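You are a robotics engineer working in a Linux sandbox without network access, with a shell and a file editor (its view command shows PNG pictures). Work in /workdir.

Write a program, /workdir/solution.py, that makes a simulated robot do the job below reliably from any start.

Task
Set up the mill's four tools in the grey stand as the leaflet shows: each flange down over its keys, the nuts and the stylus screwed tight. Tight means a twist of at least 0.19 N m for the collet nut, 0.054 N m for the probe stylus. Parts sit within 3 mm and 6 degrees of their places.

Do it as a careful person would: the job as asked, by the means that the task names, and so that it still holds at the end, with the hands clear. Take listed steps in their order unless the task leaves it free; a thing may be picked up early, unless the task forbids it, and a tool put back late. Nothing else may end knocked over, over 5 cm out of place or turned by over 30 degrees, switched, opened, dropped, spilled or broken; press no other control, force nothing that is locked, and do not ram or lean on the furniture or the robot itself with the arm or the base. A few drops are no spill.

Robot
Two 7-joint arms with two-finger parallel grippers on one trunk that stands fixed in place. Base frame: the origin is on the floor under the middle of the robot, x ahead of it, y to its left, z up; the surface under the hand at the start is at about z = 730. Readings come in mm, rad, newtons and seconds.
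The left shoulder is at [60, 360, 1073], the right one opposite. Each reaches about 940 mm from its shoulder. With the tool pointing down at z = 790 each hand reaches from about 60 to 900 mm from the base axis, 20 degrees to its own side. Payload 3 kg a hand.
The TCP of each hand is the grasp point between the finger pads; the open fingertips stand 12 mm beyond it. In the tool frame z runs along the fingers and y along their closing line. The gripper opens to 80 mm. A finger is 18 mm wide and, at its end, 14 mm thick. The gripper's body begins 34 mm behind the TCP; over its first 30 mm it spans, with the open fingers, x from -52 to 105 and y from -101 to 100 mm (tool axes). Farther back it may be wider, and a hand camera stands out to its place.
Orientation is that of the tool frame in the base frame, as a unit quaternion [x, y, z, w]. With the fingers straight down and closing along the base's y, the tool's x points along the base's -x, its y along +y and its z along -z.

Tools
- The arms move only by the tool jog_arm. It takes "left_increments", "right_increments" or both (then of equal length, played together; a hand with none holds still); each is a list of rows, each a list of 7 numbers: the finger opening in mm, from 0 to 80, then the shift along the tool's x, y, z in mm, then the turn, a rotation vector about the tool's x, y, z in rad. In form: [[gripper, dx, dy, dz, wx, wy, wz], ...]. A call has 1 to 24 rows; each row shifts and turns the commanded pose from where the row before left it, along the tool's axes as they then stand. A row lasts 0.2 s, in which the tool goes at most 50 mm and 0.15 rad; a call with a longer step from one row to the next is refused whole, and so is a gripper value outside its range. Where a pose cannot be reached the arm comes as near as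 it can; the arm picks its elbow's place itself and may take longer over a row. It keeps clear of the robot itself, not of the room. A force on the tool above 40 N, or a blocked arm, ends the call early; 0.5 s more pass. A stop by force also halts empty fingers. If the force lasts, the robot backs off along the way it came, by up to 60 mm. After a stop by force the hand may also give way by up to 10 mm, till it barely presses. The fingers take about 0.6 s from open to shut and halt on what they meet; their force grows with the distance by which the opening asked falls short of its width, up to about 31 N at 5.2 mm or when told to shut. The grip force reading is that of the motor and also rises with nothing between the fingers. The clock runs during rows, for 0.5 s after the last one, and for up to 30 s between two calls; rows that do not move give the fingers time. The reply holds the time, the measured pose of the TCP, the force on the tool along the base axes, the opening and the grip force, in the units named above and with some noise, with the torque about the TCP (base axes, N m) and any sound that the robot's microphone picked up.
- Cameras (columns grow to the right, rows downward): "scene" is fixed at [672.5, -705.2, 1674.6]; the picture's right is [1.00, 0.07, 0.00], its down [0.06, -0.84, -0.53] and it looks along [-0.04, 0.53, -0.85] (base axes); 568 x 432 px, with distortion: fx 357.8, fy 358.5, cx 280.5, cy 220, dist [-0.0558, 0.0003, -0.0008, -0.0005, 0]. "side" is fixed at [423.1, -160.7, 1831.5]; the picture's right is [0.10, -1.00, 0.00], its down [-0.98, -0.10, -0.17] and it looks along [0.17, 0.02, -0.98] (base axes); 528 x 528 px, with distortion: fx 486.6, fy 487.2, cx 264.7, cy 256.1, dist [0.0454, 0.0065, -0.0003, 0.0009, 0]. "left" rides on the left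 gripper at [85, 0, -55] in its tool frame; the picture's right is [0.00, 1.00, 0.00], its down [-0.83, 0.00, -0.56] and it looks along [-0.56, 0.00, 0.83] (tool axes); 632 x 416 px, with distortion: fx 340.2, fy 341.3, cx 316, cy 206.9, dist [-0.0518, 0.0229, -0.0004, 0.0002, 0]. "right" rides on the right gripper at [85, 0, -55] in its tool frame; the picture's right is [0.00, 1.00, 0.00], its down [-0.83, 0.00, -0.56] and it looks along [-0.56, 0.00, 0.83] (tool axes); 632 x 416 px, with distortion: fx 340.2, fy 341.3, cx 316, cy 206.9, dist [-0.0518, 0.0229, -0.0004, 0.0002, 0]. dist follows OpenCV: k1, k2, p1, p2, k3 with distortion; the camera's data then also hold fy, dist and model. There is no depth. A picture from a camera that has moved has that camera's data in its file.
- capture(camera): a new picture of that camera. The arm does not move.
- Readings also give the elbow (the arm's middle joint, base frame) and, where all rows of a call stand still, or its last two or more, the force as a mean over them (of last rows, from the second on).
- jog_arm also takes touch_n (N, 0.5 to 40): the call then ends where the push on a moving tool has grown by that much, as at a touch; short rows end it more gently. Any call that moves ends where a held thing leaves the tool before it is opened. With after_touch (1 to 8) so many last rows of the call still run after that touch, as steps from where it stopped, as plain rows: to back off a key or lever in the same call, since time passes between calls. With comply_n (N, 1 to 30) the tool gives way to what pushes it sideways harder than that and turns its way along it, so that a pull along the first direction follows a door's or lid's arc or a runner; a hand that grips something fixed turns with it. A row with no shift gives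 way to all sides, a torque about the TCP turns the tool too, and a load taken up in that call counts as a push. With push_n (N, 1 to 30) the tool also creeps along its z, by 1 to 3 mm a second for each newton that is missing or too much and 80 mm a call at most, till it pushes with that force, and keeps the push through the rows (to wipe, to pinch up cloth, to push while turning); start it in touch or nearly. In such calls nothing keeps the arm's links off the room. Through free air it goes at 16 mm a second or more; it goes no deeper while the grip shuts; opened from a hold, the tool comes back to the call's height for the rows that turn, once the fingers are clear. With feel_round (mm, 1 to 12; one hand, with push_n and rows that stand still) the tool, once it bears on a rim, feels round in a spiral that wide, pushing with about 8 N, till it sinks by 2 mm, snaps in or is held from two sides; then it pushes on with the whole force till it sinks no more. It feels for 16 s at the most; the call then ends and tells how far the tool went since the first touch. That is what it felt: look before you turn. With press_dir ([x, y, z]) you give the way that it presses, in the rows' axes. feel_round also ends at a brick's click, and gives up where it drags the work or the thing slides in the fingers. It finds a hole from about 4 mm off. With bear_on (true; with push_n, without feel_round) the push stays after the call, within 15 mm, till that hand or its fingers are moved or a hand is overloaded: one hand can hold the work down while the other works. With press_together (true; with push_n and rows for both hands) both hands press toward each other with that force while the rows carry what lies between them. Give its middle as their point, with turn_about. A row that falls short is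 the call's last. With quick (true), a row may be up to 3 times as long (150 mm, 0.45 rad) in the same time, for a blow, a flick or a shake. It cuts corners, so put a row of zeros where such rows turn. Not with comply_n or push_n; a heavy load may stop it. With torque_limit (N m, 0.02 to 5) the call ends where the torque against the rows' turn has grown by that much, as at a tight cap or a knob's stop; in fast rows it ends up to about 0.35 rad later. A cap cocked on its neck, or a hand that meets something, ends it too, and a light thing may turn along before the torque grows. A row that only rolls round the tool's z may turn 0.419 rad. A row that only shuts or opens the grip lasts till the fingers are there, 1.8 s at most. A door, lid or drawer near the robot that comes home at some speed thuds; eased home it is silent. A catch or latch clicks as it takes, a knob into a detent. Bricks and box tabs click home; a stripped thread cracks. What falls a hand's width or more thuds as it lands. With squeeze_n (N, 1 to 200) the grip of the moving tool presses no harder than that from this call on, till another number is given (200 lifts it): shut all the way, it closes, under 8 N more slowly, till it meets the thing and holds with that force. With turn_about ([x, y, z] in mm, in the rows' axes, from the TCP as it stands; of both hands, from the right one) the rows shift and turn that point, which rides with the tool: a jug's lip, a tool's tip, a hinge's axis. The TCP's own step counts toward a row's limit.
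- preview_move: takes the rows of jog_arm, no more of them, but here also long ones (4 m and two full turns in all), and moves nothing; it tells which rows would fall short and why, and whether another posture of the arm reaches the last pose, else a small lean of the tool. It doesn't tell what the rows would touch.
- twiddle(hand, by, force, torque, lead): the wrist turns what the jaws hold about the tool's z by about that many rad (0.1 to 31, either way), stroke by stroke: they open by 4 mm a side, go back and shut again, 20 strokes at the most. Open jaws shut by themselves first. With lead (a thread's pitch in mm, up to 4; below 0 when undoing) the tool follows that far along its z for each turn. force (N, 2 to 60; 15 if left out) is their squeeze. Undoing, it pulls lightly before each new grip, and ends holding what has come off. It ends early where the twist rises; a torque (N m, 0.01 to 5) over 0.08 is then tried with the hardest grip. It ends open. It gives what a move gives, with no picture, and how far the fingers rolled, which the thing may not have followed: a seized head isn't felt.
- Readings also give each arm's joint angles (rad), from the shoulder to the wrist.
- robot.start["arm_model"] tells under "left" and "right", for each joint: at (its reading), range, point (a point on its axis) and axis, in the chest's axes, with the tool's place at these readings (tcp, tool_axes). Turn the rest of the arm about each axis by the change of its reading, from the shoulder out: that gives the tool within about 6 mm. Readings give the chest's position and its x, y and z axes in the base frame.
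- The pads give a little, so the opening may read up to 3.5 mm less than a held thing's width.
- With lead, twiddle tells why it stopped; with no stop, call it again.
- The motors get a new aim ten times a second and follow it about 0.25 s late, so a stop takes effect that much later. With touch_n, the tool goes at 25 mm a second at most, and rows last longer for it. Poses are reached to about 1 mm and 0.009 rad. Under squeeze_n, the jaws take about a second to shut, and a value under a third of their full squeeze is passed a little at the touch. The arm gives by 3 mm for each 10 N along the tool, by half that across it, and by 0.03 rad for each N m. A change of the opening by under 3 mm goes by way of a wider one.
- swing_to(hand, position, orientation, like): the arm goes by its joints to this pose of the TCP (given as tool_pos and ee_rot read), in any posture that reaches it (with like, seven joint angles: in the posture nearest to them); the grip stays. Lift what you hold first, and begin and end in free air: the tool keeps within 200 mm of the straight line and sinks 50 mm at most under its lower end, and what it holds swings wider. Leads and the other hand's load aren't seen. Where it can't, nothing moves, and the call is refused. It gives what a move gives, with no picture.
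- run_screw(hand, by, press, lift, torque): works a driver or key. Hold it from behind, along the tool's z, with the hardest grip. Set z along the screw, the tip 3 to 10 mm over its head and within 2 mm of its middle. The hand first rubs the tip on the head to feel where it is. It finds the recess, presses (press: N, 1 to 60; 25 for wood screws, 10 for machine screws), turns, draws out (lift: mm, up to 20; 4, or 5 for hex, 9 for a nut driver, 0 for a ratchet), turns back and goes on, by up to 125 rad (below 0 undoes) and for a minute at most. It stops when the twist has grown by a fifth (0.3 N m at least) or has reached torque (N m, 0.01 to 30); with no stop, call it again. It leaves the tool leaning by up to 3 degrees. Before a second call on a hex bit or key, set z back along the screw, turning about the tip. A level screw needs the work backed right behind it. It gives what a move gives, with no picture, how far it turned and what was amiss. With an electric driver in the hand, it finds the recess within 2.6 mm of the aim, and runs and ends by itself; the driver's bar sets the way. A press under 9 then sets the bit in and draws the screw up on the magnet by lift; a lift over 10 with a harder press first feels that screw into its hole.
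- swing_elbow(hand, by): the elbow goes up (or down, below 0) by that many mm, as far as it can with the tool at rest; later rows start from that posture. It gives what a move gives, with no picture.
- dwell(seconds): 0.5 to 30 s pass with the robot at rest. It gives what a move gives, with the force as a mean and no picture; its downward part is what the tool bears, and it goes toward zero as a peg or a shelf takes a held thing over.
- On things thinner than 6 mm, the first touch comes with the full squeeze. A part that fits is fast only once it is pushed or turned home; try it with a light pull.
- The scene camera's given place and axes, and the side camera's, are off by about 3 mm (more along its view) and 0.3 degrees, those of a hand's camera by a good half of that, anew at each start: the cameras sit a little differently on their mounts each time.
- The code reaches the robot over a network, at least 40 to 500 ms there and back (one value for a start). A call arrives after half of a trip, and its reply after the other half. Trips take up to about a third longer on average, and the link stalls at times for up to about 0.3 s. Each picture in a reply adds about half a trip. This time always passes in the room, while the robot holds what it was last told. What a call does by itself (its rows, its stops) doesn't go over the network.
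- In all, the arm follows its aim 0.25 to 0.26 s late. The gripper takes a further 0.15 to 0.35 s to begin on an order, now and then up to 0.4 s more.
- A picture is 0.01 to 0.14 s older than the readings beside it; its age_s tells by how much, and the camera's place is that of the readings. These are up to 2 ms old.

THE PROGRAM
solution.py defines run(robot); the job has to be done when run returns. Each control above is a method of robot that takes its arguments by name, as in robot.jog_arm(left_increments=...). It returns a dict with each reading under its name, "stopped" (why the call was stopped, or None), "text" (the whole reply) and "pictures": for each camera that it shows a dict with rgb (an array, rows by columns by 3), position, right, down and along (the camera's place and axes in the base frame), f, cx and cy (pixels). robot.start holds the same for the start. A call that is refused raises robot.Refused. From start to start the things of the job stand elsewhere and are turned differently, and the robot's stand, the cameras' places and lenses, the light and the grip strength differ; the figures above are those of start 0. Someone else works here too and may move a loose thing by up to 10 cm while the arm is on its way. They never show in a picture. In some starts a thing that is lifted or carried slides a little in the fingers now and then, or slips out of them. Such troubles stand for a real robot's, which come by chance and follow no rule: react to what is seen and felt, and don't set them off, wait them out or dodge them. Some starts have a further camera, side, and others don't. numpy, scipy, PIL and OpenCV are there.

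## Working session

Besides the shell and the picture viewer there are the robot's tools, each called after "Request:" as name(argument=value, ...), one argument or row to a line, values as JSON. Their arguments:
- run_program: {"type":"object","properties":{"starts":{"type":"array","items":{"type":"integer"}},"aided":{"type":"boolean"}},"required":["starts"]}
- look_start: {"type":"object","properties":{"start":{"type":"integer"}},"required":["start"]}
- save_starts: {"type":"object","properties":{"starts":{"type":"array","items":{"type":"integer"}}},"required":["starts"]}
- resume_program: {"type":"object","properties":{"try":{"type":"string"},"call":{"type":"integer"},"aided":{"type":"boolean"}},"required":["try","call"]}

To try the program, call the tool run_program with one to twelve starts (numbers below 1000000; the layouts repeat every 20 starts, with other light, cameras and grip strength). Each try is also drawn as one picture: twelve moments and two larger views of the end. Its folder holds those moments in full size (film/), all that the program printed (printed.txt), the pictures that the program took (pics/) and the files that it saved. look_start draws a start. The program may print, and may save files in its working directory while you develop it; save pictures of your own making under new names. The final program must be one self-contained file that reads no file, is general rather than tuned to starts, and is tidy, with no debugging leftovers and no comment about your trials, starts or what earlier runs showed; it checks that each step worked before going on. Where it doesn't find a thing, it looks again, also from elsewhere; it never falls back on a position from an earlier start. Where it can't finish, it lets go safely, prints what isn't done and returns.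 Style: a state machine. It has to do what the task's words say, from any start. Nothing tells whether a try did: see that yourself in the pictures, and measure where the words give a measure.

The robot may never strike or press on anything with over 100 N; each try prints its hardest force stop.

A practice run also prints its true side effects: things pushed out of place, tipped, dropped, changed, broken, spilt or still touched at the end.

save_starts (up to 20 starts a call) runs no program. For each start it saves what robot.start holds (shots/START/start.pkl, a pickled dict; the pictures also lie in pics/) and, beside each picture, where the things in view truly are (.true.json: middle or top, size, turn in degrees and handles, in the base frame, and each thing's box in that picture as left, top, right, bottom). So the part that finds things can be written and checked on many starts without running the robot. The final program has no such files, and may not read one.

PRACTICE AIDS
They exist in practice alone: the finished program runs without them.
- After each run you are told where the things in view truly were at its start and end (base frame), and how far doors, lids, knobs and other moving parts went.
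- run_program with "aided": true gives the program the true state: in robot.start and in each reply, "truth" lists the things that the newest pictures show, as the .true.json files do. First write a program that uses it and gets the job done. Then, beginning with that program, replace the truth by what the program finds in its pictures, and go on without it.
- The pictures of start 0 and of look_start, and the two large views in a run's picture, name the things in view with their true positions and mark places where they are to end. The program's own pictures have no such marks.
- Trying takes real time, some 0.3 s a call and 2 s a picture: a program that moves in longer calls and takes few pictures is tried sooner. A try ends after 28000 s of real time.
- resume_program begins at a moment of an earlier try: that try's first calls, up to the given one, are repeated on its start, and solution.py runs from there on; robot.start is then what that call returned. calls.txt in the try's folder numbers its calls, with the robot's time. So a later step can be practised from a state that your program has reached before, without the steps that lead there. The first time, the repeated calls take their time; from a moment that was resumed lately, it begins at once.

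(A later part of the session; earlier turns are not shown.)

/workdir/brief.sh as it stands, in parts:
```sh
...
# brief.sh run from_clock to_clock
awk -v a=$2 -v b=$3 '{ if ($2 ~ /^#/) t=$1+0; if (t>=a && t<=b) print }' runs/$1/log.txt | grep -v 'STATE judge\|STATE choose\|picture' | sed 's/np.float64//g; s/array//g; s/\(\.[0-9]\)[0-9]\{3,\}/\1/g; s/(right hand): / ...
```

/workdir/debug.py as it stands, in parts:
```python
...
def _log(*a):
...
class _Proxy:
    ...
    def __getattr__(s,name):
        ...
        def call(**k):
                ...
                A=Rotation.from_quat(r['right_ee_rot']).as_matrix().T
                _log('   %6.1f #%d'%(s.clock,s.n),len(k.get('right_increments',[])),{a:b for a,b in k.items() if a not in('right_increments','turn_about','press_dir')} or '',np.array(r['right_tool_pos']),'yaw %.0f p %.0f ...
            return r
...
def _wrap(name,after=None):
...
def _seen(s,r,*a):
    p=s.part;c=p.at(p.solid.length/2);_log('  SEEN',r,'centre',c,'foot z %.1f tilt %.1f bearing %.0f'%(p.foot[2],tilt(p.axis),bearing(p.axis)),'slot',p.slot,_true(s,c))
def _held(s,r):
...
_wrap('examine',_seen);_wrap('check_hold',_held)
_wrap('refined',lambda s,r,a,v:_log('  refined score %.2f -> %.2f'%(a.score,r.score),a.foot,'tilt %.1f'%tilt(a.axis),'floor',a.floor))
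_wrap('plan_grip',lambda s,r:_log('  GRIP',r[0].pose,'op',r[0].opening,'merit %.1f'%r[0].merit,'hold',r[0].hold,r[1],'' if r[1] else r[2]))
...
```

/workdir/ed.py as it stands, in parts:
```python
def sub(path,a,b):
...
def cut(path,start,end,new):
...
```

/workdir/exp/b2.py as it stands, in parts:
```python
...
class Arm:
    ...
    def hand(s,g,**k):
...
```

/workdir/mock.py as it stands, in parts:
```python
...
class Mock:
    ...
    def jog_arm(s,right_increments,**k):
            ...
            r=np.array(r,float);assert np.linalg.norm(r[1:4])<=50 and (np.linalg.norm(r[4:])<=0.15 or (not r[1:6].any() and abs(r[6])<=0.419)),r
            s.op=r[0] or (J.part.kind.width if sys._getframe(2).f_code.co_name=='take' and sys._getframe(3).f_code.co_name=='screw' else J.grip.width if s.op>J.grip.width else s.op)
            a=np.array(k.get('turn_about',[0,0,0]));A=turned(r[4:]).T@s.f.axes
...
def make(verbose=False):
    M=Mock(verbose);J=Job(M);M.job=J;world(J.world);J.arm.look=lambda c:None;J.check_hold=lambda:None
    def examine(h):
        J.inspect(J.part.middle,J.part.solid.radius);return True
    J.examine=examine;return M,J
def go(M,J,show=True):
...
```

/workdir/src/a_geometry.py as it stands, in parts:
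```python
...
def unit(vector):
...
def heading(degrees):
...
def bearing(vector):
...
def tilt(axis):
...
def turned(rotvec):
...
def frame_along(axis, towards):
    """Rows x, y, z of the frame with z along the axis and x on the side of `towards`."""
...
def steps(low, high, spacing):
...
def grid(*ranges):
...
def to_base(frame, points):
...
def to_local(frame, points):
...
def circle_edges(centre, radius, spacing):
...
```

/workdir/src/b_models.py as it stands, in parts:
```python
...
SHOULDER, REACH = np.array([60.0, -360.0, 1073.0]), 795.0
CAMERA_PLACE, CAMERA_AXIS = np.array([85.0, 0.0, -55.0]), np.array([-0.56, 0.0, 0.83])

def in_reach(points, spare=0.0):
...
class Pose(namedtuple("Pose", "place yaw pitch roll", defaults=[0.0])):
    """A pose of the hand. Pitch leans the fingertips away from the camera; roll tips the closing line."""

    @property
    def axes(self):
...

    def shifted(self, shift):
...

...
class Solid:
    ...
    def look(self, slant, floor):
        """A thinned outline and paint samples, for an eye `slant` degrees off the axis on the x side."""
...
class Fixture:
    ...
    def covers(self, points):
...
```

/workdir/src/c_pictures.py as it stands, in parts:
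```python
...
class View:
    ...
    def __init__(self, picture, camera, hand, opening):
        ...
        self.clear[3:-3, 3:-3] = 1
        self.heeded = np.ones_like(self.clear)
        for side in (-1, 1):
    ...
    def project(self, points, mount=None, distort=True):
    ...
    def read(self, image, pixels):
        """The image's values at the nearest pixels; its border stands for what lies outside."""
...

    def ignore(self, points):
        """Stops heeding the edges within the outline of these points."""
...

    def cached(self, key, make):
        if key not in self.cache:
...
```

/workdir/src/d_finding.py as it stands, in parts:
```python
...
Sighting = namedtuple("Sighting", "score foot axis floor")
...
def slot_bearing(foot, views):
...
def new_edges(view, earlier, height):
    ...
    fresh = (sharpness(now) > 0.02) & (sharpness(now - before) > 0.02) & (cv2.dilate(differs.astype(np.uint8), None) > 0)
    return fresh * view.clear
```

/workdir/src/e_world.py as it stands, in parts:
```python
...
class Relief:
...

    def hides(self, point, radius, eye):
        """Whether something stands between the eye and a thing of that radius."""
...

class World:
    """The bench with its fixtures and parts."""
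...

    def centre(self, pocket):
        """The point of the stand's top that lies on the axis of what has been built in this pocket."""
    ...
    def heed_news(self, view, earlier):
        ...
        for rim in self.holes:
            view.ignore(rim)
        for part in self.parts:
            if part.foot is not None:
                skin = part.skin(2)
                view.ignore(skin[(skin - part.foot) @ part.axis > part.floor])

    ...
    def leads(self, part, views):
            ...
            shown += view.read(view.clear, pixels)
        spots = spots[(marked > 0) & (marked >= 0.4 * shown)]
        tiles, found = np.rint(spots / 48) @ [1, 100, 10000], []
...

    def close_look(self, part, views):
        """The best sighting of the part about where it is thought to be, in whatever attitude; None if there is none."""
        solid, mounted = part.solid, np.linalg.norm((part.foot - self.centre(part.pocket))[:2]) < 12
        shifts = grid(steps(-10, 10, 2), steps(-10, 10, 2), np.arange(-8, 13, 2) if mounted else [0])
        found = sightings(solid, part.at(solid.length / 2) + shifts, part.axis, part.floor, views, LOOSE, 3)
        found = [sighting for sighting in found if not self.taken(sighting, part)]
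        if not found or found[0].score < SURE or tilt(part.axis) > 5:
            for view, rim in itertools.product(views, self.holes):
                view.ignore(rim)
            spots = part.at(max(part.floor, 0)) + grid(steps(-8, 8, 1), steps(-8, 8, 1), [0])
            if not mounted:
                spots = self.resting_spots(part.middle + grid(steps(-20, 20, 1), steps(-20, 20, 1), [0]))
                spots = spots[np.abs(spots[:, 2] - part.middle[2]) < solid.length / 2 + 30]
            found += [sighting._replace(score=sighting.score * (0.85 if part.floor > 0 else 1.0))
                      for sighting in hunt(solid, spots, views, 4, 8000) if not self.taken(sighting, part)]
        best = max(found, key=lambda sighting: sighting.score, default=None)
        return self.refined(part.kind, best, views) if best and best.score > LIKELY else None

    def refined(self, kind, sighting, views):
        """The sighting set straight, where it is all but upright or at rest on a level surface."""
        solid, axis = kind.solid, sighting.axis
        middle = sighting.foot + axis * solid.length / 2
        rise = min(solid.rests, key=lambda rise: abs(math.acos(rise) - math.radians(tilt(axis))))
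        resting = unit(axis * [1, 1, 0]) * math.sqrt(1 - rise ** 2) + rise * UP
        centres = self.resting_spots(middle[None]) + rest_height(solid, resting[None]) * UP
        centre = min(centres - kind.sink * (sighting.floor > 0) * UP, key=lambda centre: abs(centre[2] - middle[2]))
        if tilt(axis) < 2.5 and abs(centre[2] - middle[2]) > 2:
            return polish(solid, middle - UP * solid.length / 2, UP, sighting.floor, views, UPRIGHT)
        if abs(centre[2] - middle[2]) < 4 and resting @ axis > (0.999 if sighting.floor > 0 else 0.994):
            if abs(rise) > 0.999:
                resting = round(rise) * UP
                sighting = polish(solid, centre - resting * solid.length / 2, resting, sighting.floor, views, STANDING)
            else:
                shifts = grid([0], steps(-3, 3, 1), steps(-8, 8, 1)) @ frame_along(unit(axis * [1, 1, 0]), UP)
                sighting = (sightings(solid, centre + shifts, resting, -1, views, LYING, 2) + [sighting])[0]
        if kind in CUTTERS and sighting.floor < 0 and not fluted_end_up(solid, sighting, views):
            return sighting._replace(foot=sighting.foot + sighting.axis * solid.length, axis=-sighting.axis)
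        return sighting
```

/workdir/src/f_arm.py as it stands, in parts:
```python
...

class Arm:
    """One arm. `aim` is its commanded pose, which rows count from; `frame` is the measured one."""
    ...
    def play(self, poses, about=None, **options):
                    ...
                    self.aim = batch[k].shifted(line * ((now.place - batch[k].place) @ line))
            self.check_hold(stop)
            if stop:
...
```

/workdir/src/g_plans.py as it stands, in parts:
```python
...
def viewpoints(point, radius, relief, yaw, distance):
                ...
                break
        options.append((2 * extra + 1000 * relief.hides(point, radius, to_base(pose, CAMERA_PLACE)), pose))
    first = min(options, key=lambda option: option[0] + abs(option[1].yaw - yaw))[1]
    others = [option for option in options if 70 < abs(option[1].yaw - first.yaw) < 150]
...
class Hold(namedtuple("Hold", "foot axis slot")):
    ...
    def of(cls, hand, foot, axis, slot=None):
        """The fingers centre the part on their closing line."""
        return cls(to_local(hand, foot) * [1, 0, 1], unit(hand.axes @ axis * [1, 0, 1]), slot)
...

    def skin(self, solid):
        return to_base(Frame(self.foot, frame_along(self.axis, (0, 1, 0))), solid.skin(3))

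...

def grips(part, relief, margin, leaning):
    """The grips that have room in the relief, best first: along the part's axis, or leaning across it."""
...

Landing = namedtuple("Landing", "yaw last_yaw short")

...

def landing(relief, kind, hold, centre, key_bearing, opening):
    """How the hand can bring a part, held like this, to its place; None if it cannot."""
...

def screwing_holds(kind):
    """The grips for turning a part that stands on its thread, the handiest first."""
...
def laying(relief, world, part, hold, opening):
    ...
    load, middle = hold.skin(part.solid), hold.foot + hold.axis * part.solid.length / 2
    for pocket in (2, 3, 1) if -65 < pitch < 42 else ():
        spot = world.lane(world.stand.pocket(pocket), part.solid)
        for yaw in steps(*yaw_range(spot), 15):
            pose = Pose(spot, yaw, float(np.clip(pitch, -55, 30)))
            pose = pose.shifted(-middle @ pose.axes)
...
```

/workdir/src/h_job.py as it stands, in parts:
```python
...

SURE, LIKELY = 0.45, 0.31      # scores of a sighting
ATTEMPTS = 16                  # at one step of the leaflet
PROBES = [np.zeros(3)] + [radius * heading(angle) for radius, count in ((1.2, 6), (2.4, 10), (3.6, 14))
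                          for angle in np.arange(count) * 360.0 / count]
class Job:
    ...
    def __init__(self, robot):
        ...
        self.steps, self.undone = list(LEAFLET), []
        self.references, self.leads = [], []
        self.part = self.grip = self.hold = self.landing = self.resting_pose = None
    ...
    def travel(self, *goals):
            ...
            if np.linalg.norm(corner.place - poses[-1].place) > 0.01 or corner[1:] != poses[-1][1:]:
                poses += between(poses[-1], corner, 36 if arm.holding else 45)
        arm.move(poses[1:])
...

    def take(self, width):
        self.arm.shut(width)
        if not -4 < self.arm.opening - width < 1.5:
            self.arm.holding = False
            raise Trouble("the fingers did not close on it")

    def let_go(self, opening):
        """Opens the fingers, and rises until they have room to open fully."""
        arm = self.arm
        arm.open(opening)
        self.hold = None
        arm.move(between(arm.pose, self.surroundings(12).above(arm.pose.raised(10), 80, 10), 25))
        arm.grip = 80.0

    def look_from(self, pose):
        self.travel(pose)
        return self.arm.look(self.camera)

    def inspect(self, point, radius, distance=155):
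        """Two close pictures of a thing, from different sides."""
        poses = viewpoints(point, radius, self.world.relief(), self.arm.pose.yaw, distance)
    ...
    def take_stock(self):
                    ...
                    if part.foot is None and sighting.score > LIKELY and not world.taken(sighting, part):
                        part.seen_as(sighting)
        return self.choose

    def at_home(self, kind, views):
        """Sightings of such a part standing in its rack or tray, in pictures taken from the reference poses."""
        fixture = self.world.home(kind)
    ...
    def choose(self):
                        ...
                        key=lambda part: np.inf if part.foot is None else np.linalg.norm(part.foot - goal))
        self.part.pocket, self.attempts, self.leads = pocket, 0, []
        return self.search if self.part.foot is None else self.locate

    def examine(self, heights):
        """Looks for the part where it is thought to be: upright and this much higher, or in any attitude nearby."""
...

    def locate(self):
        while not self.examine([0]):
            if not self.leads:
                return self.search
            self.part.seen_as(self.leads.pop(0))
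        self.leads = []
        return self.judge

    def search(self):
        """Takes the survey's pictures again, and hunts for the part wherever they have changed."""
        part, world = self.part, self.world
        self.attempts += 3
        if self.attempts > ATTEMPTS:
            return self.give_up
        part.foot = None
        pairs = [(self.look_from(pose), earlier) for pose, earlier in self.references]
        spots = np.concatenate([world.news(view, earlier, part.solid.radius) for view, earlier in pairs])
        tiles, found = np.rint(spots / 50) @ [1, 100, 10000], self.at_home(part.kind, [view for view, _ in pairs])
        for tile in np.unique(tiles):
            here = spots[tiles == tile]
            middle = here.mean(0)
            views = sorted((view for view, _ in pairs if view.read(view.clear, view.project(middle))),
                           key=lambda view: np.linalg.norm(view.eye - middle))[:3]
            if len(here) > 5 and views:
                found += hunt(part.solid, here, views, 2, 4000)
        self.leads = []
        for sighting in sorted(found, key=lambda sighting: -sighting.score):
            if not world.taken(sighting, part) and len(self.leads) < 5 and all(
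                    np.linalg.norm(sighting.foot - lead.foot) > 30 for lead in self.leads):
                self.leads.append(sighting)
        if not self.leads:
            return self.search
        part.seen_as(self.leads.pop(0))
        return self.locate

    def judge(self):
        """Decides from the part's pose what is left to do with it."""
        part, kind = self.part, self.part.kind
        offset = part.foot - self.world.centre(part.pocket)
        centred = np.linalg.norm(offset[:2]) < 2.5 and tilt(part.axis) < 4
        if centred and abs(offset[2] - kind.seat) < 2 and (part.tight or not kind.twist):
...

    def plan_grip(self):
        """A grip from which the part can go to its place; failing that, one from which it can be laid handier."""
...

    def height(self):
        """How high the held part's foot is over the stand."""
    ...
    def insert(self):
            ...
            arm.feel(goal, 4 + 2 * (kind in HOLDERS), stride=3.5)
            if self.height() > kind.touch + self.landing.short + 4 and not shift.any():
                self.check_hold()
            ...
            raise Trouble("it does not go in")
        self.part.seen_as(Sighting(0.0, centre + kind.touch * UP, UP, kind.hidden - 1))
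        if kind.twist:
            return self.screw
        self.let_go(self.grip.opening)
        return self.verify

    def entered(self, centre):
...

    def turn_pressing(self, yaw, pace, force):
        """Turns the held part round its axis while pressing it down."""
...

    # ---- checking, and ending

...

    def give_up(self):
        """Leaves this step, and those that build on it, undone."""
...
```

View /workdir/v/ch.png

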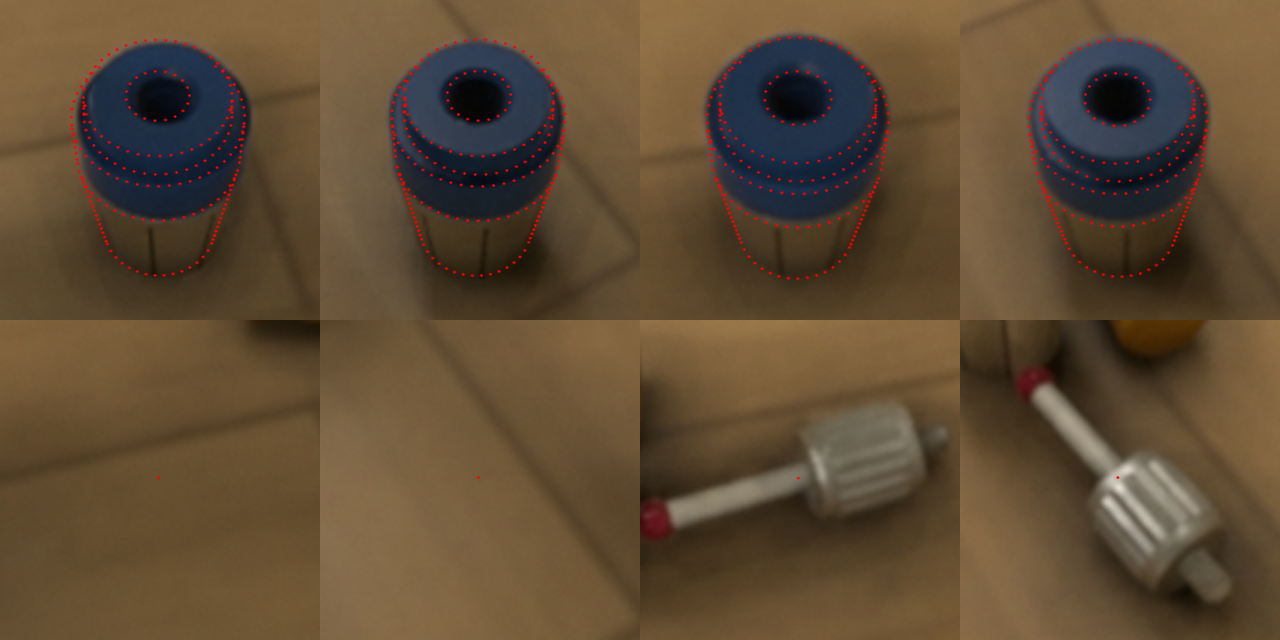

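```bash
cd /workdir && cat > /tmp/e4.py <<'EOF'
import sys; sys.path.insert(0,'/workdir')
from ed import *
cut('c_pictures.py','    def ignore(self, points):','    def cached(self','''    def discount(self, points, share):
        """Heeds the edges within the outline of these points only by that share."""
        hull, inside = cv2.convexHull(self.project(points).round().astype(np.int32)), np.zeros_like(self.clear)
        cv2.fillConvexPoly(inside, hull, 1)
        self.heeded[cv2.dilate(inside, None, iterations=2) > 0] *= share
        self.cache.clear()

''')
sub('c_pictures.py','self.heeded = np.ones_like(self.clear)','self.heeded = np.ones(self.clear.shape, np.float32)')
sub('d_finding.py','    return fresh * view.clear\n','    return (fresh * view.clear).astype(np.float32)\n')
sub('e_world.py','''            view.ignore(rim)
        for part in self.parts:''','''            view.discount(rim, 0.55)
        for part in self.parts:''')
sub('e_world.py','view.ignore(skin[(skin - part.foot) @ part.axis > part.floor])','view.discount(skin[(skin - part.foot) @ part.axis > part.floor], 0.0)')
sub('e_world.py','(marked > 0) & (marked >= 0.4 * shown)','(marked > 0) & (marked >= 0.3 * shown)')
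cut('e_world.py','    def close_look(self, part, views):',None,'''    def close_look(self, part, views):
        """The best sighting of the part about where it is thought to be, in any attitude; None if there is none."""
        kind, solid = part.kind, part.solid
        mounted = np.linalg.norm((part.foot - self.centre(part.pocket))[:2]) < 12
        shifts = grid(steps(-10, 10, 2), steps(-10, 10, 2), np.arange(-8, 13, 2) if mounted else [0])
        found = sightings(solid, part.at(solid.length / 2) + shifts, part.axis, part.floor, views, LOOSE, 3)
        best = self.likeliest(part, found, views, mounted)
        if best.score < SURE or tilt(part.axis) > 5:
            for view, rim in itertools.product(views, self.holes):
                view.discount(rim, 0.55)
            spots = part.at(max(part.floor, 0)) + grid(steps(-8, 8, 1), steps(-8, 8, 1), [0])
            if not mounted:
                spots = self.resting_spots(part.middle + grid(steps(-20, 20, 1), steps(-20, 20, 1), [0]))
                spots = spots[np.abs(spots[:, 2] - part.middle[2]) < solid.length / 2 + 30]
            other = self.likeliest(part, hunt(solid, spots, views, 4, 8000), views, mounted)
            best = other if other.score * (0.85 if part.floor > 0 else 1.0) > best.score else best
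        if best.score < LIKELY:
            return None
        if kind in CUTTERS and best.floor < 0 and not fluted_end_up(solid, best, views):
            return best._replace(foot=best.foot + best.axis * solid.length, axis=-best.axis)
        return best

    def likeliest(self, part, found, views, mounted):
        """The best of these sightings. Each is also tried at rest, which is likelier than any other attitude."""
        solid, options = part.solid, [Sighting(0.0, part.foot, part.axis, part.floor)]
        for sighting in found:
            middle, floor = sighting.foot + sighting.axis * solid.length / 2, sighting.floor
            options.append(sighting._replace(score=sighting.score * (0.9 if mounted else 0.8)))
            if mounted:
                options.append(polish(solid, middle - UP * solid.length / 2, UP, floor, views, UPRIGHT))
                continue
            level = heading(bearing(sighting.axis))
            shifts = grid([0], steps(-5, 5, 1), steps(-8, 8, 1)) @ frame_along(level, UP)
            for rise in solid.rests[np.abs(np.degrees(np.arccos(solid.rests)) - tilt(sighting.axis)) < 35]:
                axis = math.sqrt(1 - rise ** 2) * level + rise * UP
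                height = rest_height(solid, axis[None])[0] - part.kind.sink * (floor > 0)
                centre = min(self.resting_spots(middle[None]) + height * UP, key=lambda spot: abs(spot[2] - middle[2]))
                options += sightings(solid, centre + shifts, axis, floor, views, LYING if abs(rise) < 1 else STANDING, 1)
        return max(options, key=lambda option: option.score * (not self.taken(option, part)))
''')
EOF
python /tmp/e4.py; (python t_s.py 019_start4 019_start9 > /tmp/s1.txt &  python t_s.py 019_start8 > /tmp/s2.txt; wait); cat /tmp/s1.txt /tmp/s2.txt
```

```text
t4 0 red collet ([509.0, -343.0, 747.0], 0) 18s 82 0.60(2.2,t16) 0.19(174.1,t168) 0.11(194.1,t91) CLOSE 0.40(0.6,t0)
t4 1 green collet ([467.0, -406.0, 742.0], 83) 27s 107 0.50(1.2,t84) 0.20(133.2,t170) 0.17(74.0,t16) CLOSE 0.49(0.9,t82)
t4 2 blue collet ([507.0, -232.0, 747.0], 0) 26s 103 0.58(1.2,t5) 0.31(178.9,t83) 0.22(283.2,t176) CLOSE 0.37(0.8,t0)
t4 3 end mill ([603.0, -68.0, 738.0], 90) 20s 128 0.52(3.7,t86) 0.42(191.7,t87) 0.41(158.7,t90) CLOSE 0.65(0.7,t90)
t4 4 chamfer mill ([575.0, -484.0, 760.0], 90) 26s 166 0.57(1.1,t89) 0.42(168.4,t51) 0.39(162.6,t125) CLOSE 0.55(0.3,t90)
t4 5 drill ([555.0, -269.0, 734.0], 90) 35s 226 0.54(6.8,t89) 0.50(55.9,t177) 0.43(365.8,t19) CLOSE 0.53(3.0,t89)
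t4 6 nut ([449.0, -459.0, 742.0], 180) 26s 150 0.58(2.2,t179) 0.40(41.4,t116) 0.23(66.2,t69) CLOSE 0.55(0.3,t180)
t4 7 nut ([549.0, -147.0, 742.0], 0) 26s 164 0.63(0.7,t1) 0.59(327.5,t178) 0.16(321.4,t130) CLOSE 0.45(0.6,t0)
t4 8 nut ([474.0, -496.0, 742.0], 180) 32s 181 0.62(357.4,t0) 0.61(0.9,t178) 0.56(57.6,t178) CLOSE 0.46(0.4,t180)
t4 9 stylus ([540.0, -323.0, 737.0], 90) 45s 219 0.49(0.9,t90) 0.25(40.7,t121) 0.23(317.5,t39) CLOSE 0.43(0.6,t90)
t9 0 red collet ([588.0, -75.0, 742.0], 83) 20s 104 0.33(1.2,t81) 0.20(439.5,t170) 0.16(236.1,t137) CLOSE 0.43(0.7,t82)
t9 1 green collet ([518.0, -160.0, 747.0], 0) 19s 89 0.53(0.9,t2) 0.24(111.2,t82) 0.21(351.5,t170) CLOSE 0.40(0.9,t0)
t9 2 blue collet ([512.0, -301.0, 747.0], 0) 24s 109 0.54(1.8,t4) 0.24(214.2,t175) 0.23(243.4,t175) CLOSE 0.43(0.5,t0)
t9 3 end mill ([542.0, -282.0, 738.0], 90) 24s 128 0.58(2.2,t94) 0.39(478.3,t51) 0.38(401.3,t82) CLOSE 0.48(0.7,t90)
t9 4 chamfer mill ([519.0, -221.0, 736.0], 90) 26s 152 0.71(2.4,t94) 0.41(278.6,t52) 0.40(304.8,t101) CLOSE None
t9 5 drill ([559.0, -173.0, 734.0], 90) 38s 227 0.56(4.1,t98) 0.41(108.1,t18) 0.39(122.0,t163) CLOSE 0.62(0.5,t90)
t9 6 nut ([515.0, -188.0, 742.0], 0) 26s 156 0.56(0.9,t1) 0.26(247.7,t89) 0.26(272.4,t129) CLOSE 0.46(0.6,t0)
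t9 7 nut ([815.0, -225.0, 742.0], 180) 28s 157 0.59(2.1,t177) 0.55(302.0,t1) 0.50(19.7,t41) CLOSE 0.45(0.7,t180)
t9 8 nut ([909.0, -370.0, 742.0], 180) 26s 159 0.57(169.4,t177) 0.53(433.6,t2) 0.47(181.7,t41) 
t9 9 stylus ([511.0, -339.0, 737.0], 90) 41s 217 0.31(5.8,t72) 0.29(318.5,t146) 0.28(278.2,t131) CLOSE 0.46(0.6,t90)
t8 0 red collet ([617.0, -66.0, 747.0], 0) 21s 112 0.30(5.2,t17) 0.20(450.3,t170) 0.15(230.1,t124) CLOSE 0.40(0.4,t0)
t8 1 green collet ([484.0, -582.0, 742.0], 83) 22s 111 0.61(0.6,t83) 0.21(98.9,t176) 0.18(68.9,t168) CLOSE 0.65(0.8,t82)
t8 2 blue collet ([511.0, -348.0, 747.0], 0) 26s 143 0.54(1.3,t3) 0.40(235.8,t83) 0.21(169.2,t176) CLOSE 0.44(0.8,t0)
t8 3 end mill ([522.0, -374.0, 738.0], 90) 23s 149 0.58(2.6,t86) 0.45(441.6,t91) 0.44(470.4,t96) CLOSE 0.51(0.3,t90)
t8 4 chamfer mill ([483.0, -373.0, 736.0], 90) 32s 208 0.57(0.6,t90) 0.44(129.4,t129) 0.39(152.9,t77) CLOSE 0.53(0.4,t90)
t8 5 drill ([527.0, -277.0, 734.0], 90) 36s 246 0.54(4.4,t85) 0.52(347.4,t37) 0.50(51.4,t179) CLOSE 0.63(2.2,t90)
t8 6 nut ([430.0, -65.0, 12.0], 180) 20s 132 0.20(811.7,t90) 0.16(752.5,t98) 0.16(788.3,t91) 
t8 7 nut ([529.0, -245.0, 742.0], 180) 24s 148 0.62(0.7,t180) 0.22(23.4,t92) 0.22(116.7,t91) CLOSE 0.53(0.3,t180)
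t8 8 nut ([449.0, -374.0, 749.0], 157) 34s 200 0.62(151.3,t179) 0.53(1.9,t154) 0.28(101.1,t98) CLOSE 0.42(0.5,t157)
t8 9 stylus ([548.0, -511.0, 759.0], 96) 50s 255 0.35(1.1,t98) 0.25(192.1,t129) 0.23(94.0,t22) CLOSE 0.46(1.8,t99)
```

```bash
cd /workdir && cat > /tmp/e5.py <<'EOF'
import sys; sys.path.insert(0,'/workdir')
from ed import *
cut('e_world.py','    def hides(self, point, radius, eye):','class World:','''    def obstruction(self, point, radius, eye):
        """How many mm of the way from a thing of that radius to the eye are blocked."""
        way = point + unit(eye - point) * np.arange(2 * radius + 5, np.linalg.norm(eye - point), 4)[:, None]
        return 4 * int((self.at(way) > way[:, 2] + 1).sum())


''')
sub('e_world.py','''    def centre(self, pocket):''','''    def way_out(self, points, hand):
        """The shift that draws these points out from under the stand, on the hand's side."""
        stand = self.stand
        across, rise = to_local(stand.frame, hand)[1:]
        depths = -np.sign(across) * to_local(stand.frame, points[stand.covers(points)])[:, 1]
        if rise > 0 or not len(depths):
            return np.zeros(3)
        return np.sign(across) * (depths.max() + stand.half[1] + 15) * stand.frame.axes[1]

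    def centre(self, pocket):''')
sub('f_arm.py','''class Arm:''','''def turnable(yaws, place):
    low, high = yaw_range(place)
    return yaws[(low <= yaws) & (yaws <= high)]


class Arm:''')
sub('g_plans.py','''        options.append((2 * extra + 1000 * relief.hides(point, radius, to_base(pose, CAMERA_PLACE)), pose))
''','''        blocked = relief.obstruction(point, radius, to_base(pose, CAMERA_PLACE))
        options.append((2 * extra + 1000 * bool(blocked) + 10 * blocked + 5000 * (not in_reach(pose.place, 25)), pose))
''')
cut('g_plans.py','''        """The fingers centre the part on their closing line."""''','    @property','''        """The fingers centre the part and turn it square to their closing line."""
        foot, axis = to_local(hand, foot), hand.axes @ axis
        height, square = -foot @ axis, unit(axis * [1, 0, 1])
        return cls((foot + height * axis) * [1, 0, 1] - height * square, square, slot)

''')
sub('g_plans.py','''    def skin(self, solid):
''','''    def swung(self, degrees):
        """The hold after the part has swung round the line between the pads."""
        pivot, turn = self.foot + self.axis * ((PAD - self.foot) @ self.axis), turned([0, math.radians(degrees), 0])
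        return self._replace(foot=pivot + turn @ (self.foot - pivot), axis=turn @ self.axis)

    def skin(self, solid):
''')
sub('b_models.py','''CAMERA_PLACE, CAMERA_AXIS =''','''PAD = np.array([0.0, 0.0, 3.0])
CAMERA_PLACE, CAMERA_AXIS =''')
cut('g_plans.py','def grips(part, relief, margin, leaning):','Landing = namedtuple','''def end_grips(part, relief, margin):
    """Grips from beyond the part's top, along its axis. They keep the fingers over a holder's slots or between them."""
    opening, axis = min(80, part.kind.width + 2 * margin + 3), part.axis
    yaws = bearing(axis) + 10 * np.arange(-45, 45) if part.slot is None else part.slot + 15 + 30 * np.arange(-18, 18)
    for yaw in turnable(yaws, part.foot):
        pitch, roll = np.degrees([math.asin(-axis @ heading(yaw)), math.atan2(-axis @ heading(yaw + 90), axis[2])])
        pose = Pose(part.at(part.kind.grip), yaw, pitch, roll)
        if -50 <= pitch <= 30 and abs(roll) < 30 and relief.room(pose, opening) > 0.5:
            hold = Hold.of(pose, part.foot, axis, None if part.slot is None else part.slot - yaw)
            yield Grip(-0.5 * abs(roll) - 0.005 * abs(yaw - 20), pose, opening, part.kind.width, hold)


def side_grips(part, relief, margin):
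    """Grips across the part's body. A holder that is lifted like this swings down."""
    kind, heavy = part.kind, part.kind in HOLDERS
    yaws = turnable(bearing(part.axis) + 8 * np.arange(-60, 60), part.foot)
    for yaw, roll in grid(yaws, (0, -15, 15, -25, 25) if heavy else [0]):
        askew = abs(part.axis @ Pose(0, yaw, 0, roll).axes[1])
        opening = 80 if roll else min(80, kind.width + 2 * margin + 3)
        places = grid(np.arange(-55.0, 31.0, 5), steps(kind.body[0] + 3, kind.body[1] + 6 * (not heavy), 4))
        for pitch, height in places if askew < 0.15 else ():
            pose = Pose(part.at(height), yaw, pitch, roll)
            pose = pose.shifted(-5 * pose.axes[2])
            raised = max(0.0, 0.7 - relief.room(pose, opening))
            pose = pose.raised(raised)
            hold = Hold.of(pose, part.foot, part.axis)
            chord = pad_chord(hold, kind.body)
            if chord >= 5 and (raised < 3 or not heavy):
                merit = (min(chord, 12) - 30 * askew - 0.005 * abs(yaw - 20) - 0.03 * abs(pitch) - 0.1 * abs(roll)
                         - 0.08 * abs(hold.pitch) - (0.4 if heavy else 0.05) * abs(height - np.mean(kind.body)))
                if heavy:
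                    hold = Hold.of(pose._replace(roll=0.0), part.at(height) - height * UP, UP)
                yield Grip(merit, pose, opening, kind.width, hold)


def rough_grips(part, relief, margin):
    """Grips anywhere on a lying part, which may turn it as they close: good only for laying it somewhere else."""
    solid = part.solid
    for yaw in turnable(np.arange(-360.0, 360, 10), part.foot) if 45 < tilt(part.axis) < 135 else ():
        askew = abs(part.axis @ heading(yaw + 90))
        for pitch, height in grid((-40, -20, 0, 15, 30), steps(2, solid.length - 2, solid.length / 12)):
            pose = Pose(part.at(height), yaw, pitch)
            pose = pose.shifted(-5 * pose.axes[2])
            pose = pose.raised(max(0.0, 0.7 - relief.room(pose, 80)))
            hold = Hold.of(pose, part.foot, part.axis)
            chord = pad_chord(hold, (0, solid.length))
            if chord >= 5 and askew < 0.99:
                merit = min(chord, 12) - 8 * askew - 0.03 * abs(pitch) - 12 * abs(height / solid.length - 0.5)
                yield Grip(merit, pose, 80, None, hold)


''')
cut('g_plans.py','def landing(relief, kind, hold, centre, key_bearing, opening):','def screwing_holds','''def landings(relief, kind, hold, centre, key_bearing, opening):
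    """Up to three ways in which the hand can bring a part, held like this, to its place; the handiest first."""
    foot, found = centre + kind.touch * UP, []
    if abs(hold.pitch) > 92:
        return []
    if kind.twist and not hold.pitch:
        turn = sweep(relief, hold, foot, opening, 0.0)
        return [turn._replace(yaw=min(turn.yaw, turn.last_yaw + 120))] if turn else []
    yaws = steps(*yaw_range(centre), 10) if hold.slot is None else key_bearing - hold.slot + 180 * np.arange(-4, 5)
    yaws = turnable(yaws, centre)
    handy = bearing(centre - SHOULDER) + 180 * (hold.pitch < 0) if abs(hold.pitch) > 20 else 0.0
    short = shortfalls(relief, hold, foot, yaws, opening)
    for k in np.argsort(short + 0.02 * np.abs(yaws - handy)):
        if short[k] < min(12, kind.caught - kind.touch - 1) and all(abs(yaws[k] - other.yaw) > 35 for other in found):
            found.append(Landing(yaws[k], yaws[k], short[k]))
    return found[:3]


''')
sub('g_plans.py','-65 < pitch < 42','-62 < pitch < 38')
sub('g_plans.py','np.clip(pitch, -55, 30)','np.clip(pitch, -55, 35)')
# ---- job
sub('h_job.py','''SURE, LIKELY = 0.45, 0.31      # scores of a sighting
ATTEMPTS = 16                  # at one step of the leaflet
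''','''ATTEMPTS = 26      # at one step of the leaflet
''')
sub('h_job.py','self.references, self.leads = [], []','self.references, self.leads, self.tried = [], [], []')
sub('h_job.py','36 if arm.holding else 45','45')
cut('h_job.py','    def take(self, width):','    def look_from','''    def take(self, width):
        """Closes the fingers on something of that width; with None, of any width."""
        arm = self.arm
        arm.shut(width or self.part.kind.width)
        if not arm.holding or width and not -4 < arm.opening - width < 1.5:
            arm.holding = False
            raise Trouble("the fingers did not close on it")

    def let_go(self, opening, rise=10):
        """Opens the fingers, and rises until they have room to open fully."""
        arm = self.arm
        arm.open(opening)
        self.hold = None
        clear = self.surroundings(12).above(arm.pose.raised(rise), 80, 10)
        if not in_reach(clear.place, 15):
            clear = clear.shifted(40 * unit(SHOULDER - clear.place))
        arm.play(between(arm.pose, clear, 25))
        arm.grip = 80.0

''')
sub('h_job.py','''                        part.seen_as(sighting)
        return self.choose
''','''                        part.seen_as(sighting)
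        world.holes = [circle_edges(part.at(part.kind.sink), part.solid.radius + 2, 3).points
                       for part in world.parts if part.kind.sink and part.foot is not None]
        return self.choose
''')
sub('h_job.py','self.part.pocket, self.attempts, self.leads = pocket, 0, []','self.part.pocket, self.attempts, self.leads, self.tried = pocket, 0, [], []')
cut('h_job.py','    def examine(self, heights):','    def judge(self):','''    def locate(self):
        """Takes a close look where the part is thought to be."""
        part = self.part
        views = self.inspect(part.middle, part.solid.radius)
        sighting = self.world.close_look(part, views)
        if sighting is None:
            return self.follow_lead if self.leads else self.search
        part.seen_as(sighting)
        if part.kind in HOLDERS and tilt(part.axis) < 6:
            part.slot = slot_bearing(part.foot, views)
        self.leads = []
        return self.judge

    def search(self):
        """Takes the survey's pictures again, and hunts for the part wherever they have changed."""
        part, world = self.part, self.world
        self.attempts += 3
        if self.attempts > ATTEMPTS:
            return self.give_up
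        part.foot = None
        views = [self.look_from(pose) for pose, _ in self.references]
        found = [sighting for sighting in self.at_home(part.kind, views) if sighting.score > LIKELY]
        for view, (_, earlier) in zip(views, self.references):
            world.heed_news(view, earlier)
        found += world.leads(part, views) + [self.in_place()]
        self.leads = []
        for sighting in sorted(found, key=lambda sighting: -sighting.score * 0.8 ** len(self.tried_at(sighting.foot, 20))):
            if not world.taken(sighting, part) and all(np.linalg.norm(sighting.foot - lead.foot) > 25 for lead in self.leads):
                self.leads.append(sighting)
        del self.leads[6:]
        return self.follow_lead

    def follow_lead(self):
        self.part.seen_as(self.leads.pop(0))
        return self.locate

    def in_place(self):
        """The part as it would stand if it had just been put in its place."""
        kind = self.part.kind
        return Sighting(LIKELY, self.world.centre(self.part.pocket) + kind.touch * UP, UP, kind.hidden - 1)

    def tried_at(self, foot, radius):
        """The hand's poses in this step's earlier grips on a part that was seen about here."""
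        return [pose for earlier, pose in self.tried if np.linalg.norm(earlier - foot) < radius]

''')
cut('h_job.py','    def plan_grip(self):','    def height(self):','''    def plan_landing(self, relief, hold, opening, *way):
        """A landing for the part held like this, which the arm can reach from these poses; None if there is none."""
        kind, centre = self.part.kind, self.world.centre(self.part.pocket)
        for plan in landings(relief, kind, hold, centre, bearing(self.world.stand.frame.axes[0]), opening):
            if self.arm.can_reach(*way, hold.pose(centre + kind.mouth * UP, plan.yaw)):
                return plan
        return None

    def grips(self, style, relief, margin):
        """The best grip of each attitude, best first; attitudes that have been tried here come later."""
        def attitude(pose):
            return round(pose.yaw / 25), round(pose.pitch / 12), round(pose.roll / 12)

        tried, best = [attitude(pose) for pose in self.tried_at(self.part.foot, 4)], {}
        for grip in sorted(style(self.part, relief.widened(margin), margin),
                           key=lambda grip: 4 * tried.count(attitude(grip.pose)) - grip.merit):
            best.setdefault(attitude(grip.pose), grip)
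        return list(best.values())

    def plan_grip(self):
        """A grip from which the part can go to its place; failing that, one from which it can be laid handier."""
        part, world = self.part, self.world
        relief, others = world.relief(), world.relief(without=part).widened(2)
        for style, aside in ((end_grips, False), (side_grips, False), (side_grips, True), (rough_grips, True)):
            for margin in (7, 4, 1.5):
                for grip in self.grips(style, relief, margin):
                    way = grip.pose.raised(60), grip.pose, grip.pose.raised(60)
                    if aside:
                        spot = laying(others.widened(6), world, part, grip.hold, grip.opening)
                        if spot and self.arm.can_reach(*way, spot):
                            return grip, None, spot
                    elif plan := self.plan_landing(others, grip.hold, grip.opening, *way):
                        return grip, plan, grip.pose
        raise Trouble("there is no room to grip it")

    def grasp(self):
        self.grip, self.landing, self.resting_pose = self.plan_grip()
        self.tried.append((self.part.foot, self.grip.pose))
        self.arm.grip = self.grip.opening
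        self.lower(self.grip.pose, 3)
        self.take(self.grip.width)
        self.hold = Hold.of(self.arm.frame, self.part.foot, self.part.axis, self.grip.hold.slot)
        return self.lift

    def lift(self):
        arm = self.arm
        way_out = self.world.way_out(to_base(arm.pose, self.load), arm.pose.place)
        if way_out.any():
            arm.feel(arm.pose.shifted(way_out).raised(4), 22)
        hangs = self.landing and self.part.kind in HOLDERS and self.hold.slot is None
        if hangs:
            self.hold = self.grip.hold
        if arm.feel(self.surroundings(3).above(arm.pose.raised(8), arm.opening, 8, self.load), 22):
            arm.holding = False
            raise Trouble("it is stuck")
        return self.straighten if hangs else self.carry if self.landing else self.set_down

    def straighten(self):
        """Finds out how a holder has come to hang in the fingers."""
        self.travel(self.surroundings(12).above(self.arm.pose._replace(roll=0.0), self.arm.opening, 15, self.load))
        self.check_hold(steps(-75, 75, 1.5))
        self.landing = self.plan_landing(self.surroundings(2), self.hold, self.grip.opening)
        return self.carry if self.landing else self.set_down

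    def carry(self):
        """Takes the part over its pocket; from the rack or tray, by way of the strip in front of the stand."""
        world, hold, opening, here = self.world, self.hold, self.arm.opening, self.arm.pose
        centre, relief, way = world.centre(self.part.pocket), self.surroundings(12), []
        if np.linalg.norm((here.place - centre)[:2]) > 60 and not hold.pitch:
            turning = world.lane(centre, self.part.solid)
            yaw = min((self.landing.yaw, bearing(world.stand.frame.axes[1])),
                      key=lambda yaw: max(0.0, -relief.room(hold.pose(turning + 15 * UP, yaw), opening)))
            first = Pose(world.lane(here.place, self.part.solid), yaw if abs(yaw - here.yaw) < 50 else here.yaw, 0.0)
            way = [hold.pose(world.lane(pose.place, self.part.solid), pose.yaw)
                   for pose in [first] + between(first, Pose(turning, yaw, 0.0), 70, 90)]
        self.travel(*way, relief.above(hold.pose(centre, self.landing.yaw), opening, 18, self.load))
        return self.insert

    def check_hold(self, swings=(0.0,)):
        """Measures how far the part has slid along its axis, and by which of these angles it has swung."""
        solid, view = self.part.solid, self.arm.look(self.camera)
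        holds, slides = [self.hold.swung(swing) for swing in swings], solid.length / 2 + steps(-16, 4, 0.5)[:, None]
        centres = np.concatenate([to_base(view.hand, hold.foot + slides * hold.axis) for hold in holds])
        axes = np.repeat([hold.axis @ view.hand.axes for hold in holds], len(slides), 0)
        for sighting in sightings(solid, centres, axes, -1, [view], HELD, 2)[:1]:
            hold = Hold.of(view.hand, sighting.foot, sighting.axis, self.hold.slot)
            if sighting.score > LIKELY and np.linalg.norm(hold.foot - self.hold.foot) > 2:
                self.hold = hold

''')
cut('h_job.py','''        self.part.seen_as(Sighting(0.0, centre + kind.touch * UP, UP, kind.hidden - 1))
        if kind.twist:''','    def turn_pressing','''        self.part.seen_as(self.in_place())
        if kind.twist and not self.hold.pitch:
            return self.screw
        self.let_go(self.grip.opening)
        return self.locate

    def entered(self, centre):
        """Works the part home from where it has touched. False if it stands on the rim instead."""
        arm, kind = self.arm, self.part.kind
        if kind.twist and not self.hold.pitch:
            if self.height() < kind.mouth + 2.5:
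                self.turn_pressing(self.landing.last_yaw, 8, 2.5)
                if self.height() < kind.mouth - 2 or arm.feel(arm.pose.raised(3), 4, stride=1.5):
                    return True
                arm.move(between(arm.pose, self.hold.pose(centre + (kind.mouth + 2) * UP, self.landing.yaw), 10))
            return False
        for swing in (-4, 4, 0) if kind in HOLDERS and self.hold.slot is not None else ():
            if kind.seat + 2.5 < self.height() < kind.seat + 12:
                self.turn_pressing(self.landing.yaw + swing, 0.9, 5)
        return self.height() < kind.caught

''')
sub('h_job.py','''                return self.verify
            arm.open(opening)''','''                return self.locate
            arm.open(opening)''')
cut('h_job.py','    # ---- checking, and ending','    def give_up','''    # ---- mishaps, and the end

    def recover(self):
        """Puts down what is held, frees the hand, and looks for the part where it is likeliest to be."""
        arm, part = self.arm, self.part
        self.attempts += 1
        if self.attempts > ATTEMPTS:
            return self.give_up
        if arm.holding and self.hold:
            return self.set_down
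        next_state = self.search if part.foot is None or len(self.tried_at(part.foot, 4)) > 1 else self.locate
        if self.hold and np.linalg.norm((arm.frame.place - self.in_place().foot)[:2]) < 40:
            part.seen_as(self.in_place())
            next_state = self.locate
        elif self.hold and np.linalg.norm((arm.frame.place - self.grip.pose.place)[:2]) > 30:
            next_state = self.search
        self.let_go(max(arm.grip, arm.opening + 10), rise=60)
        return next_state

''')
sub('h_job.py','''            if self.height() > kind.touch + self.landing.short + 4''','''            if self.height() > kind.touch + self.landing.short + 4''') 
sub('/workdir/debug.py','''screw verify recover give_up finish nudge\'''','''screw straighten follow_lead recover give_up finish\'''')
sub('/workdir/debug.py','''_wrap('examine',_seen);_wrap('check_hold',_held)
_wrap('refined',lambda s,r,a,v:_log('  refined score %.2f -> %.2f'%(a.score,r.score),a.foot,'tilt %.1f'%tilt(a.axis),'floor',a.floor))
''','''_wrap('locate',lambda s,r:_seen(s,'%s %.2f'%(r.__name__,_LAST[0].score if _LAST[0] else 0)));_wrap('check_hold',lambda s,r,*a:_held(s,r))
_LAST=[None];_cl0=World.close_look
def _cl(s,p,v): _LAST[0]=_cl0(s,p,v);return _LAST[0]
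World.close_look=_cl
''')
sub('/workdir/debug.py','''[(round(l.score,2),l.foot) for l in s.leads]''','''[(round(l.score,2),l.foot+l.axis*s.part.solid.length/2,round(tilt(l.axis))) for l in s.leads]''')
sub('/workdir/debug.py','''camera=vars(s.camera),bench''','''camera=vars(s.camera),holes=W.holes,bench''')
sub('/workdir/debug.py','''W.bench=d['bench']''','''W.bench=d['bench'];W.holes=d.get('holes',[])''')
sub('/workdir/debug.py','''if k not in('camera','cache')''','''if k not in('camera','cache','heeded')''')
sub('/workdir/debug.py','''v.cache={};''','''v.cache={};v.heeded=np.ones(v.clear.shape,np.float32);''')
sub('/workdir/debug.py',''''yaw %.0f p %.0f'%(bearing(A[1])-90,math.degrees(math.atan2(-A[0,2],-A[2,2])))''',''''yaw %.0f p %.0f'%(bearing(A[1])-90,math.degrees(math.atan2(-A[0,2],-A[2,2])))+(' r %.0f'%math.degrees(math.asin(A[1,2])) if abs(A[1,2])>0.03 else '')''')
EOF
python /tmp/e5.py && python - <<'EOF'
s=open('/workdir/mock.py').read()
s=s.replace('''J.check_hold=lambda:None
    def examine(h):
        J.inspect(J.part.middle,J.part.solid.radius);return True
    J.examine=examine;return M,J''','''J.check_hold=lambda *a:None
    def close_look(p,v):
        return Sighting(1,p.foot,p.axis,p.floor)
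    J.world.close_look=close_look;globals()['slot_bearing']=lambda f,v:55;import lab;lab.slot_bearing=lambda f,v:55
    return M,J''').replace("J.grip.width if s.op>J.grip.width else s.op","(J.grip.width or J.part.kind.width) if s.op>(J.grip.width or J.part.kind.width) else s.op")
open('/workdir/mock.py','w').write(s)
EOF
python mock.py 2>&1 | cut -c1-220 | sed 's/np.float64//g; s/array//g; s/\(\.[0-9]\)[0-9]\{3,\}/\1/g'
```

```text
   12   6 grasp chuck Pose(place=([641.,  91., 876.]), yaw=np.int64(10), pitch=(0.0), roll=(0.0)) 48.5 Landing(yaw=(45.0), last_yaw=(45.0), short=np.
   47  22 grasp chuck Pose(place=([559.,  91., 876.]), yaw=np.int64(10), pitch=(0.0), roll=(0.0)) 48.5 Landing(yaw=(45.0), last_yaw=(45.0), short=np.
   83  38 grasp chuck Pose(place=([559., 173., 876.]), yaw=np.int64(10), pitch=(0.0), roll=(0.0)) 48.5 Landing(yaw=(45.0), last_yaw=(45.0), short=np.
  121  55 grasp probe Pose(place=([641., 173., 876.]), yaw=np.int64(10), pitch=(0.0), roll=(0.0)) 60.5 Landing(yaw=(45.0), last_yaw=(45.0), short=np.
  157  72 grasp red collet Pose(place=([ 547., -512.,  781.]), yaw=(20.0), pitch=(0.0), roll=(0.0)) 42 Landing(yaw=(-0.4), last_yaw=(-0.4
  187  88 grasp green collet Pose(place=([ 547., -570.,  781.]), yaw=(20.0), pitch=(0.0), roll=(0.0)) 42 Landing(yaw=(2.6), last_yaw=(2.6
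  216 104 grasp blue collet Pose(place=([ 547., -454.,  781.]), yaw=(20.0), pitch=(0.0), roll=(0.0)) 42 Landing(yaw=(-4.4), last_yaw=(-4.4
  244 119 grasp end mill Pose(place=([ 667., -446.,  798.]), yaw=(30.0), pitch=(0.0), roll=(0.0)) 33 Landing(yaw=(-0.4), last_yaw=(-0.4
  276 135 grasp chamfer mill Pose(place=([ 667., -490.,  794.]), yaw=(30.0), pitch=(0.0), roll=(0.0)) 29 Landing(yaw=(2.6), last_yaw=(2.6
  306 151 grasp drill Pose(place=([ 667., -534.,  804.]), yaw=(20.0), pitch=(0.0), roll=(0.0)) 25 Landing(yaw=(-4.4), last_yaw=(-4.4), 
  336 166 grasp nut Pose(place=([ 602., -449.,  779.]), yaw=(40.0), pitch=(0.0), roll=(0.0)) 59 Landing(yaw=(41.6), last_yaw=(-78.3), short
  435 209 screw nut Pose(place=([ 602., -449.,  779.]), yaw=(40.0), pitch=(0.0), roll=(0.0)) 59 Landing(yaw=(41.6), last_yaw=(-78.3), short
  451 217 grasp nut Pose(place=([ 607., -512.,  779.]), yaw=(40.0), pitch=(0.0), roll=(0.0)) 59 Landing(yaw=(139.0), last_yaw=(19.0), shor
  575 290 screw nut Pose(place=([ 607., -512.,  779.]), yaw=(40.0), pitch=(0.0), roll=(0.0)) 59 Landing(yaw=(139.0), last_yaw=(19.0), shor
  592 298 grasp nut Pose(place=([ 610.9 , -578.25,  775.28]), yaw=(64.0), pitch=(30.0), roll=(0.0)) 59 Landing(yaw=(15.0), last_yaw=(15.0
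  794 413 screw nut Pose(place=([ 610.9 , -578.25,  775.28]), yaw=(64.0), pitch=(30.0), roll=(0.0)) 59 Landing(yaw=(15.0), last_yaw=(15.0
  813 421 grasp stylus Pose(place=([ 667., -578.,  769.]), yaw=(20.0), pitch=(0.0), roll=(0.0)) 31 Landing(yaw=(20.4), last_yaw=(-99.5), s
  908 463 screw stylus Pose(place=([ 667., -578.,  769.]), yaw=(20.0), pitch=(0.0), roll=(0.0)) 31 Landing(yaw=(20.4), last_yaw=(-99.5), s
913.9 467 17.6
```

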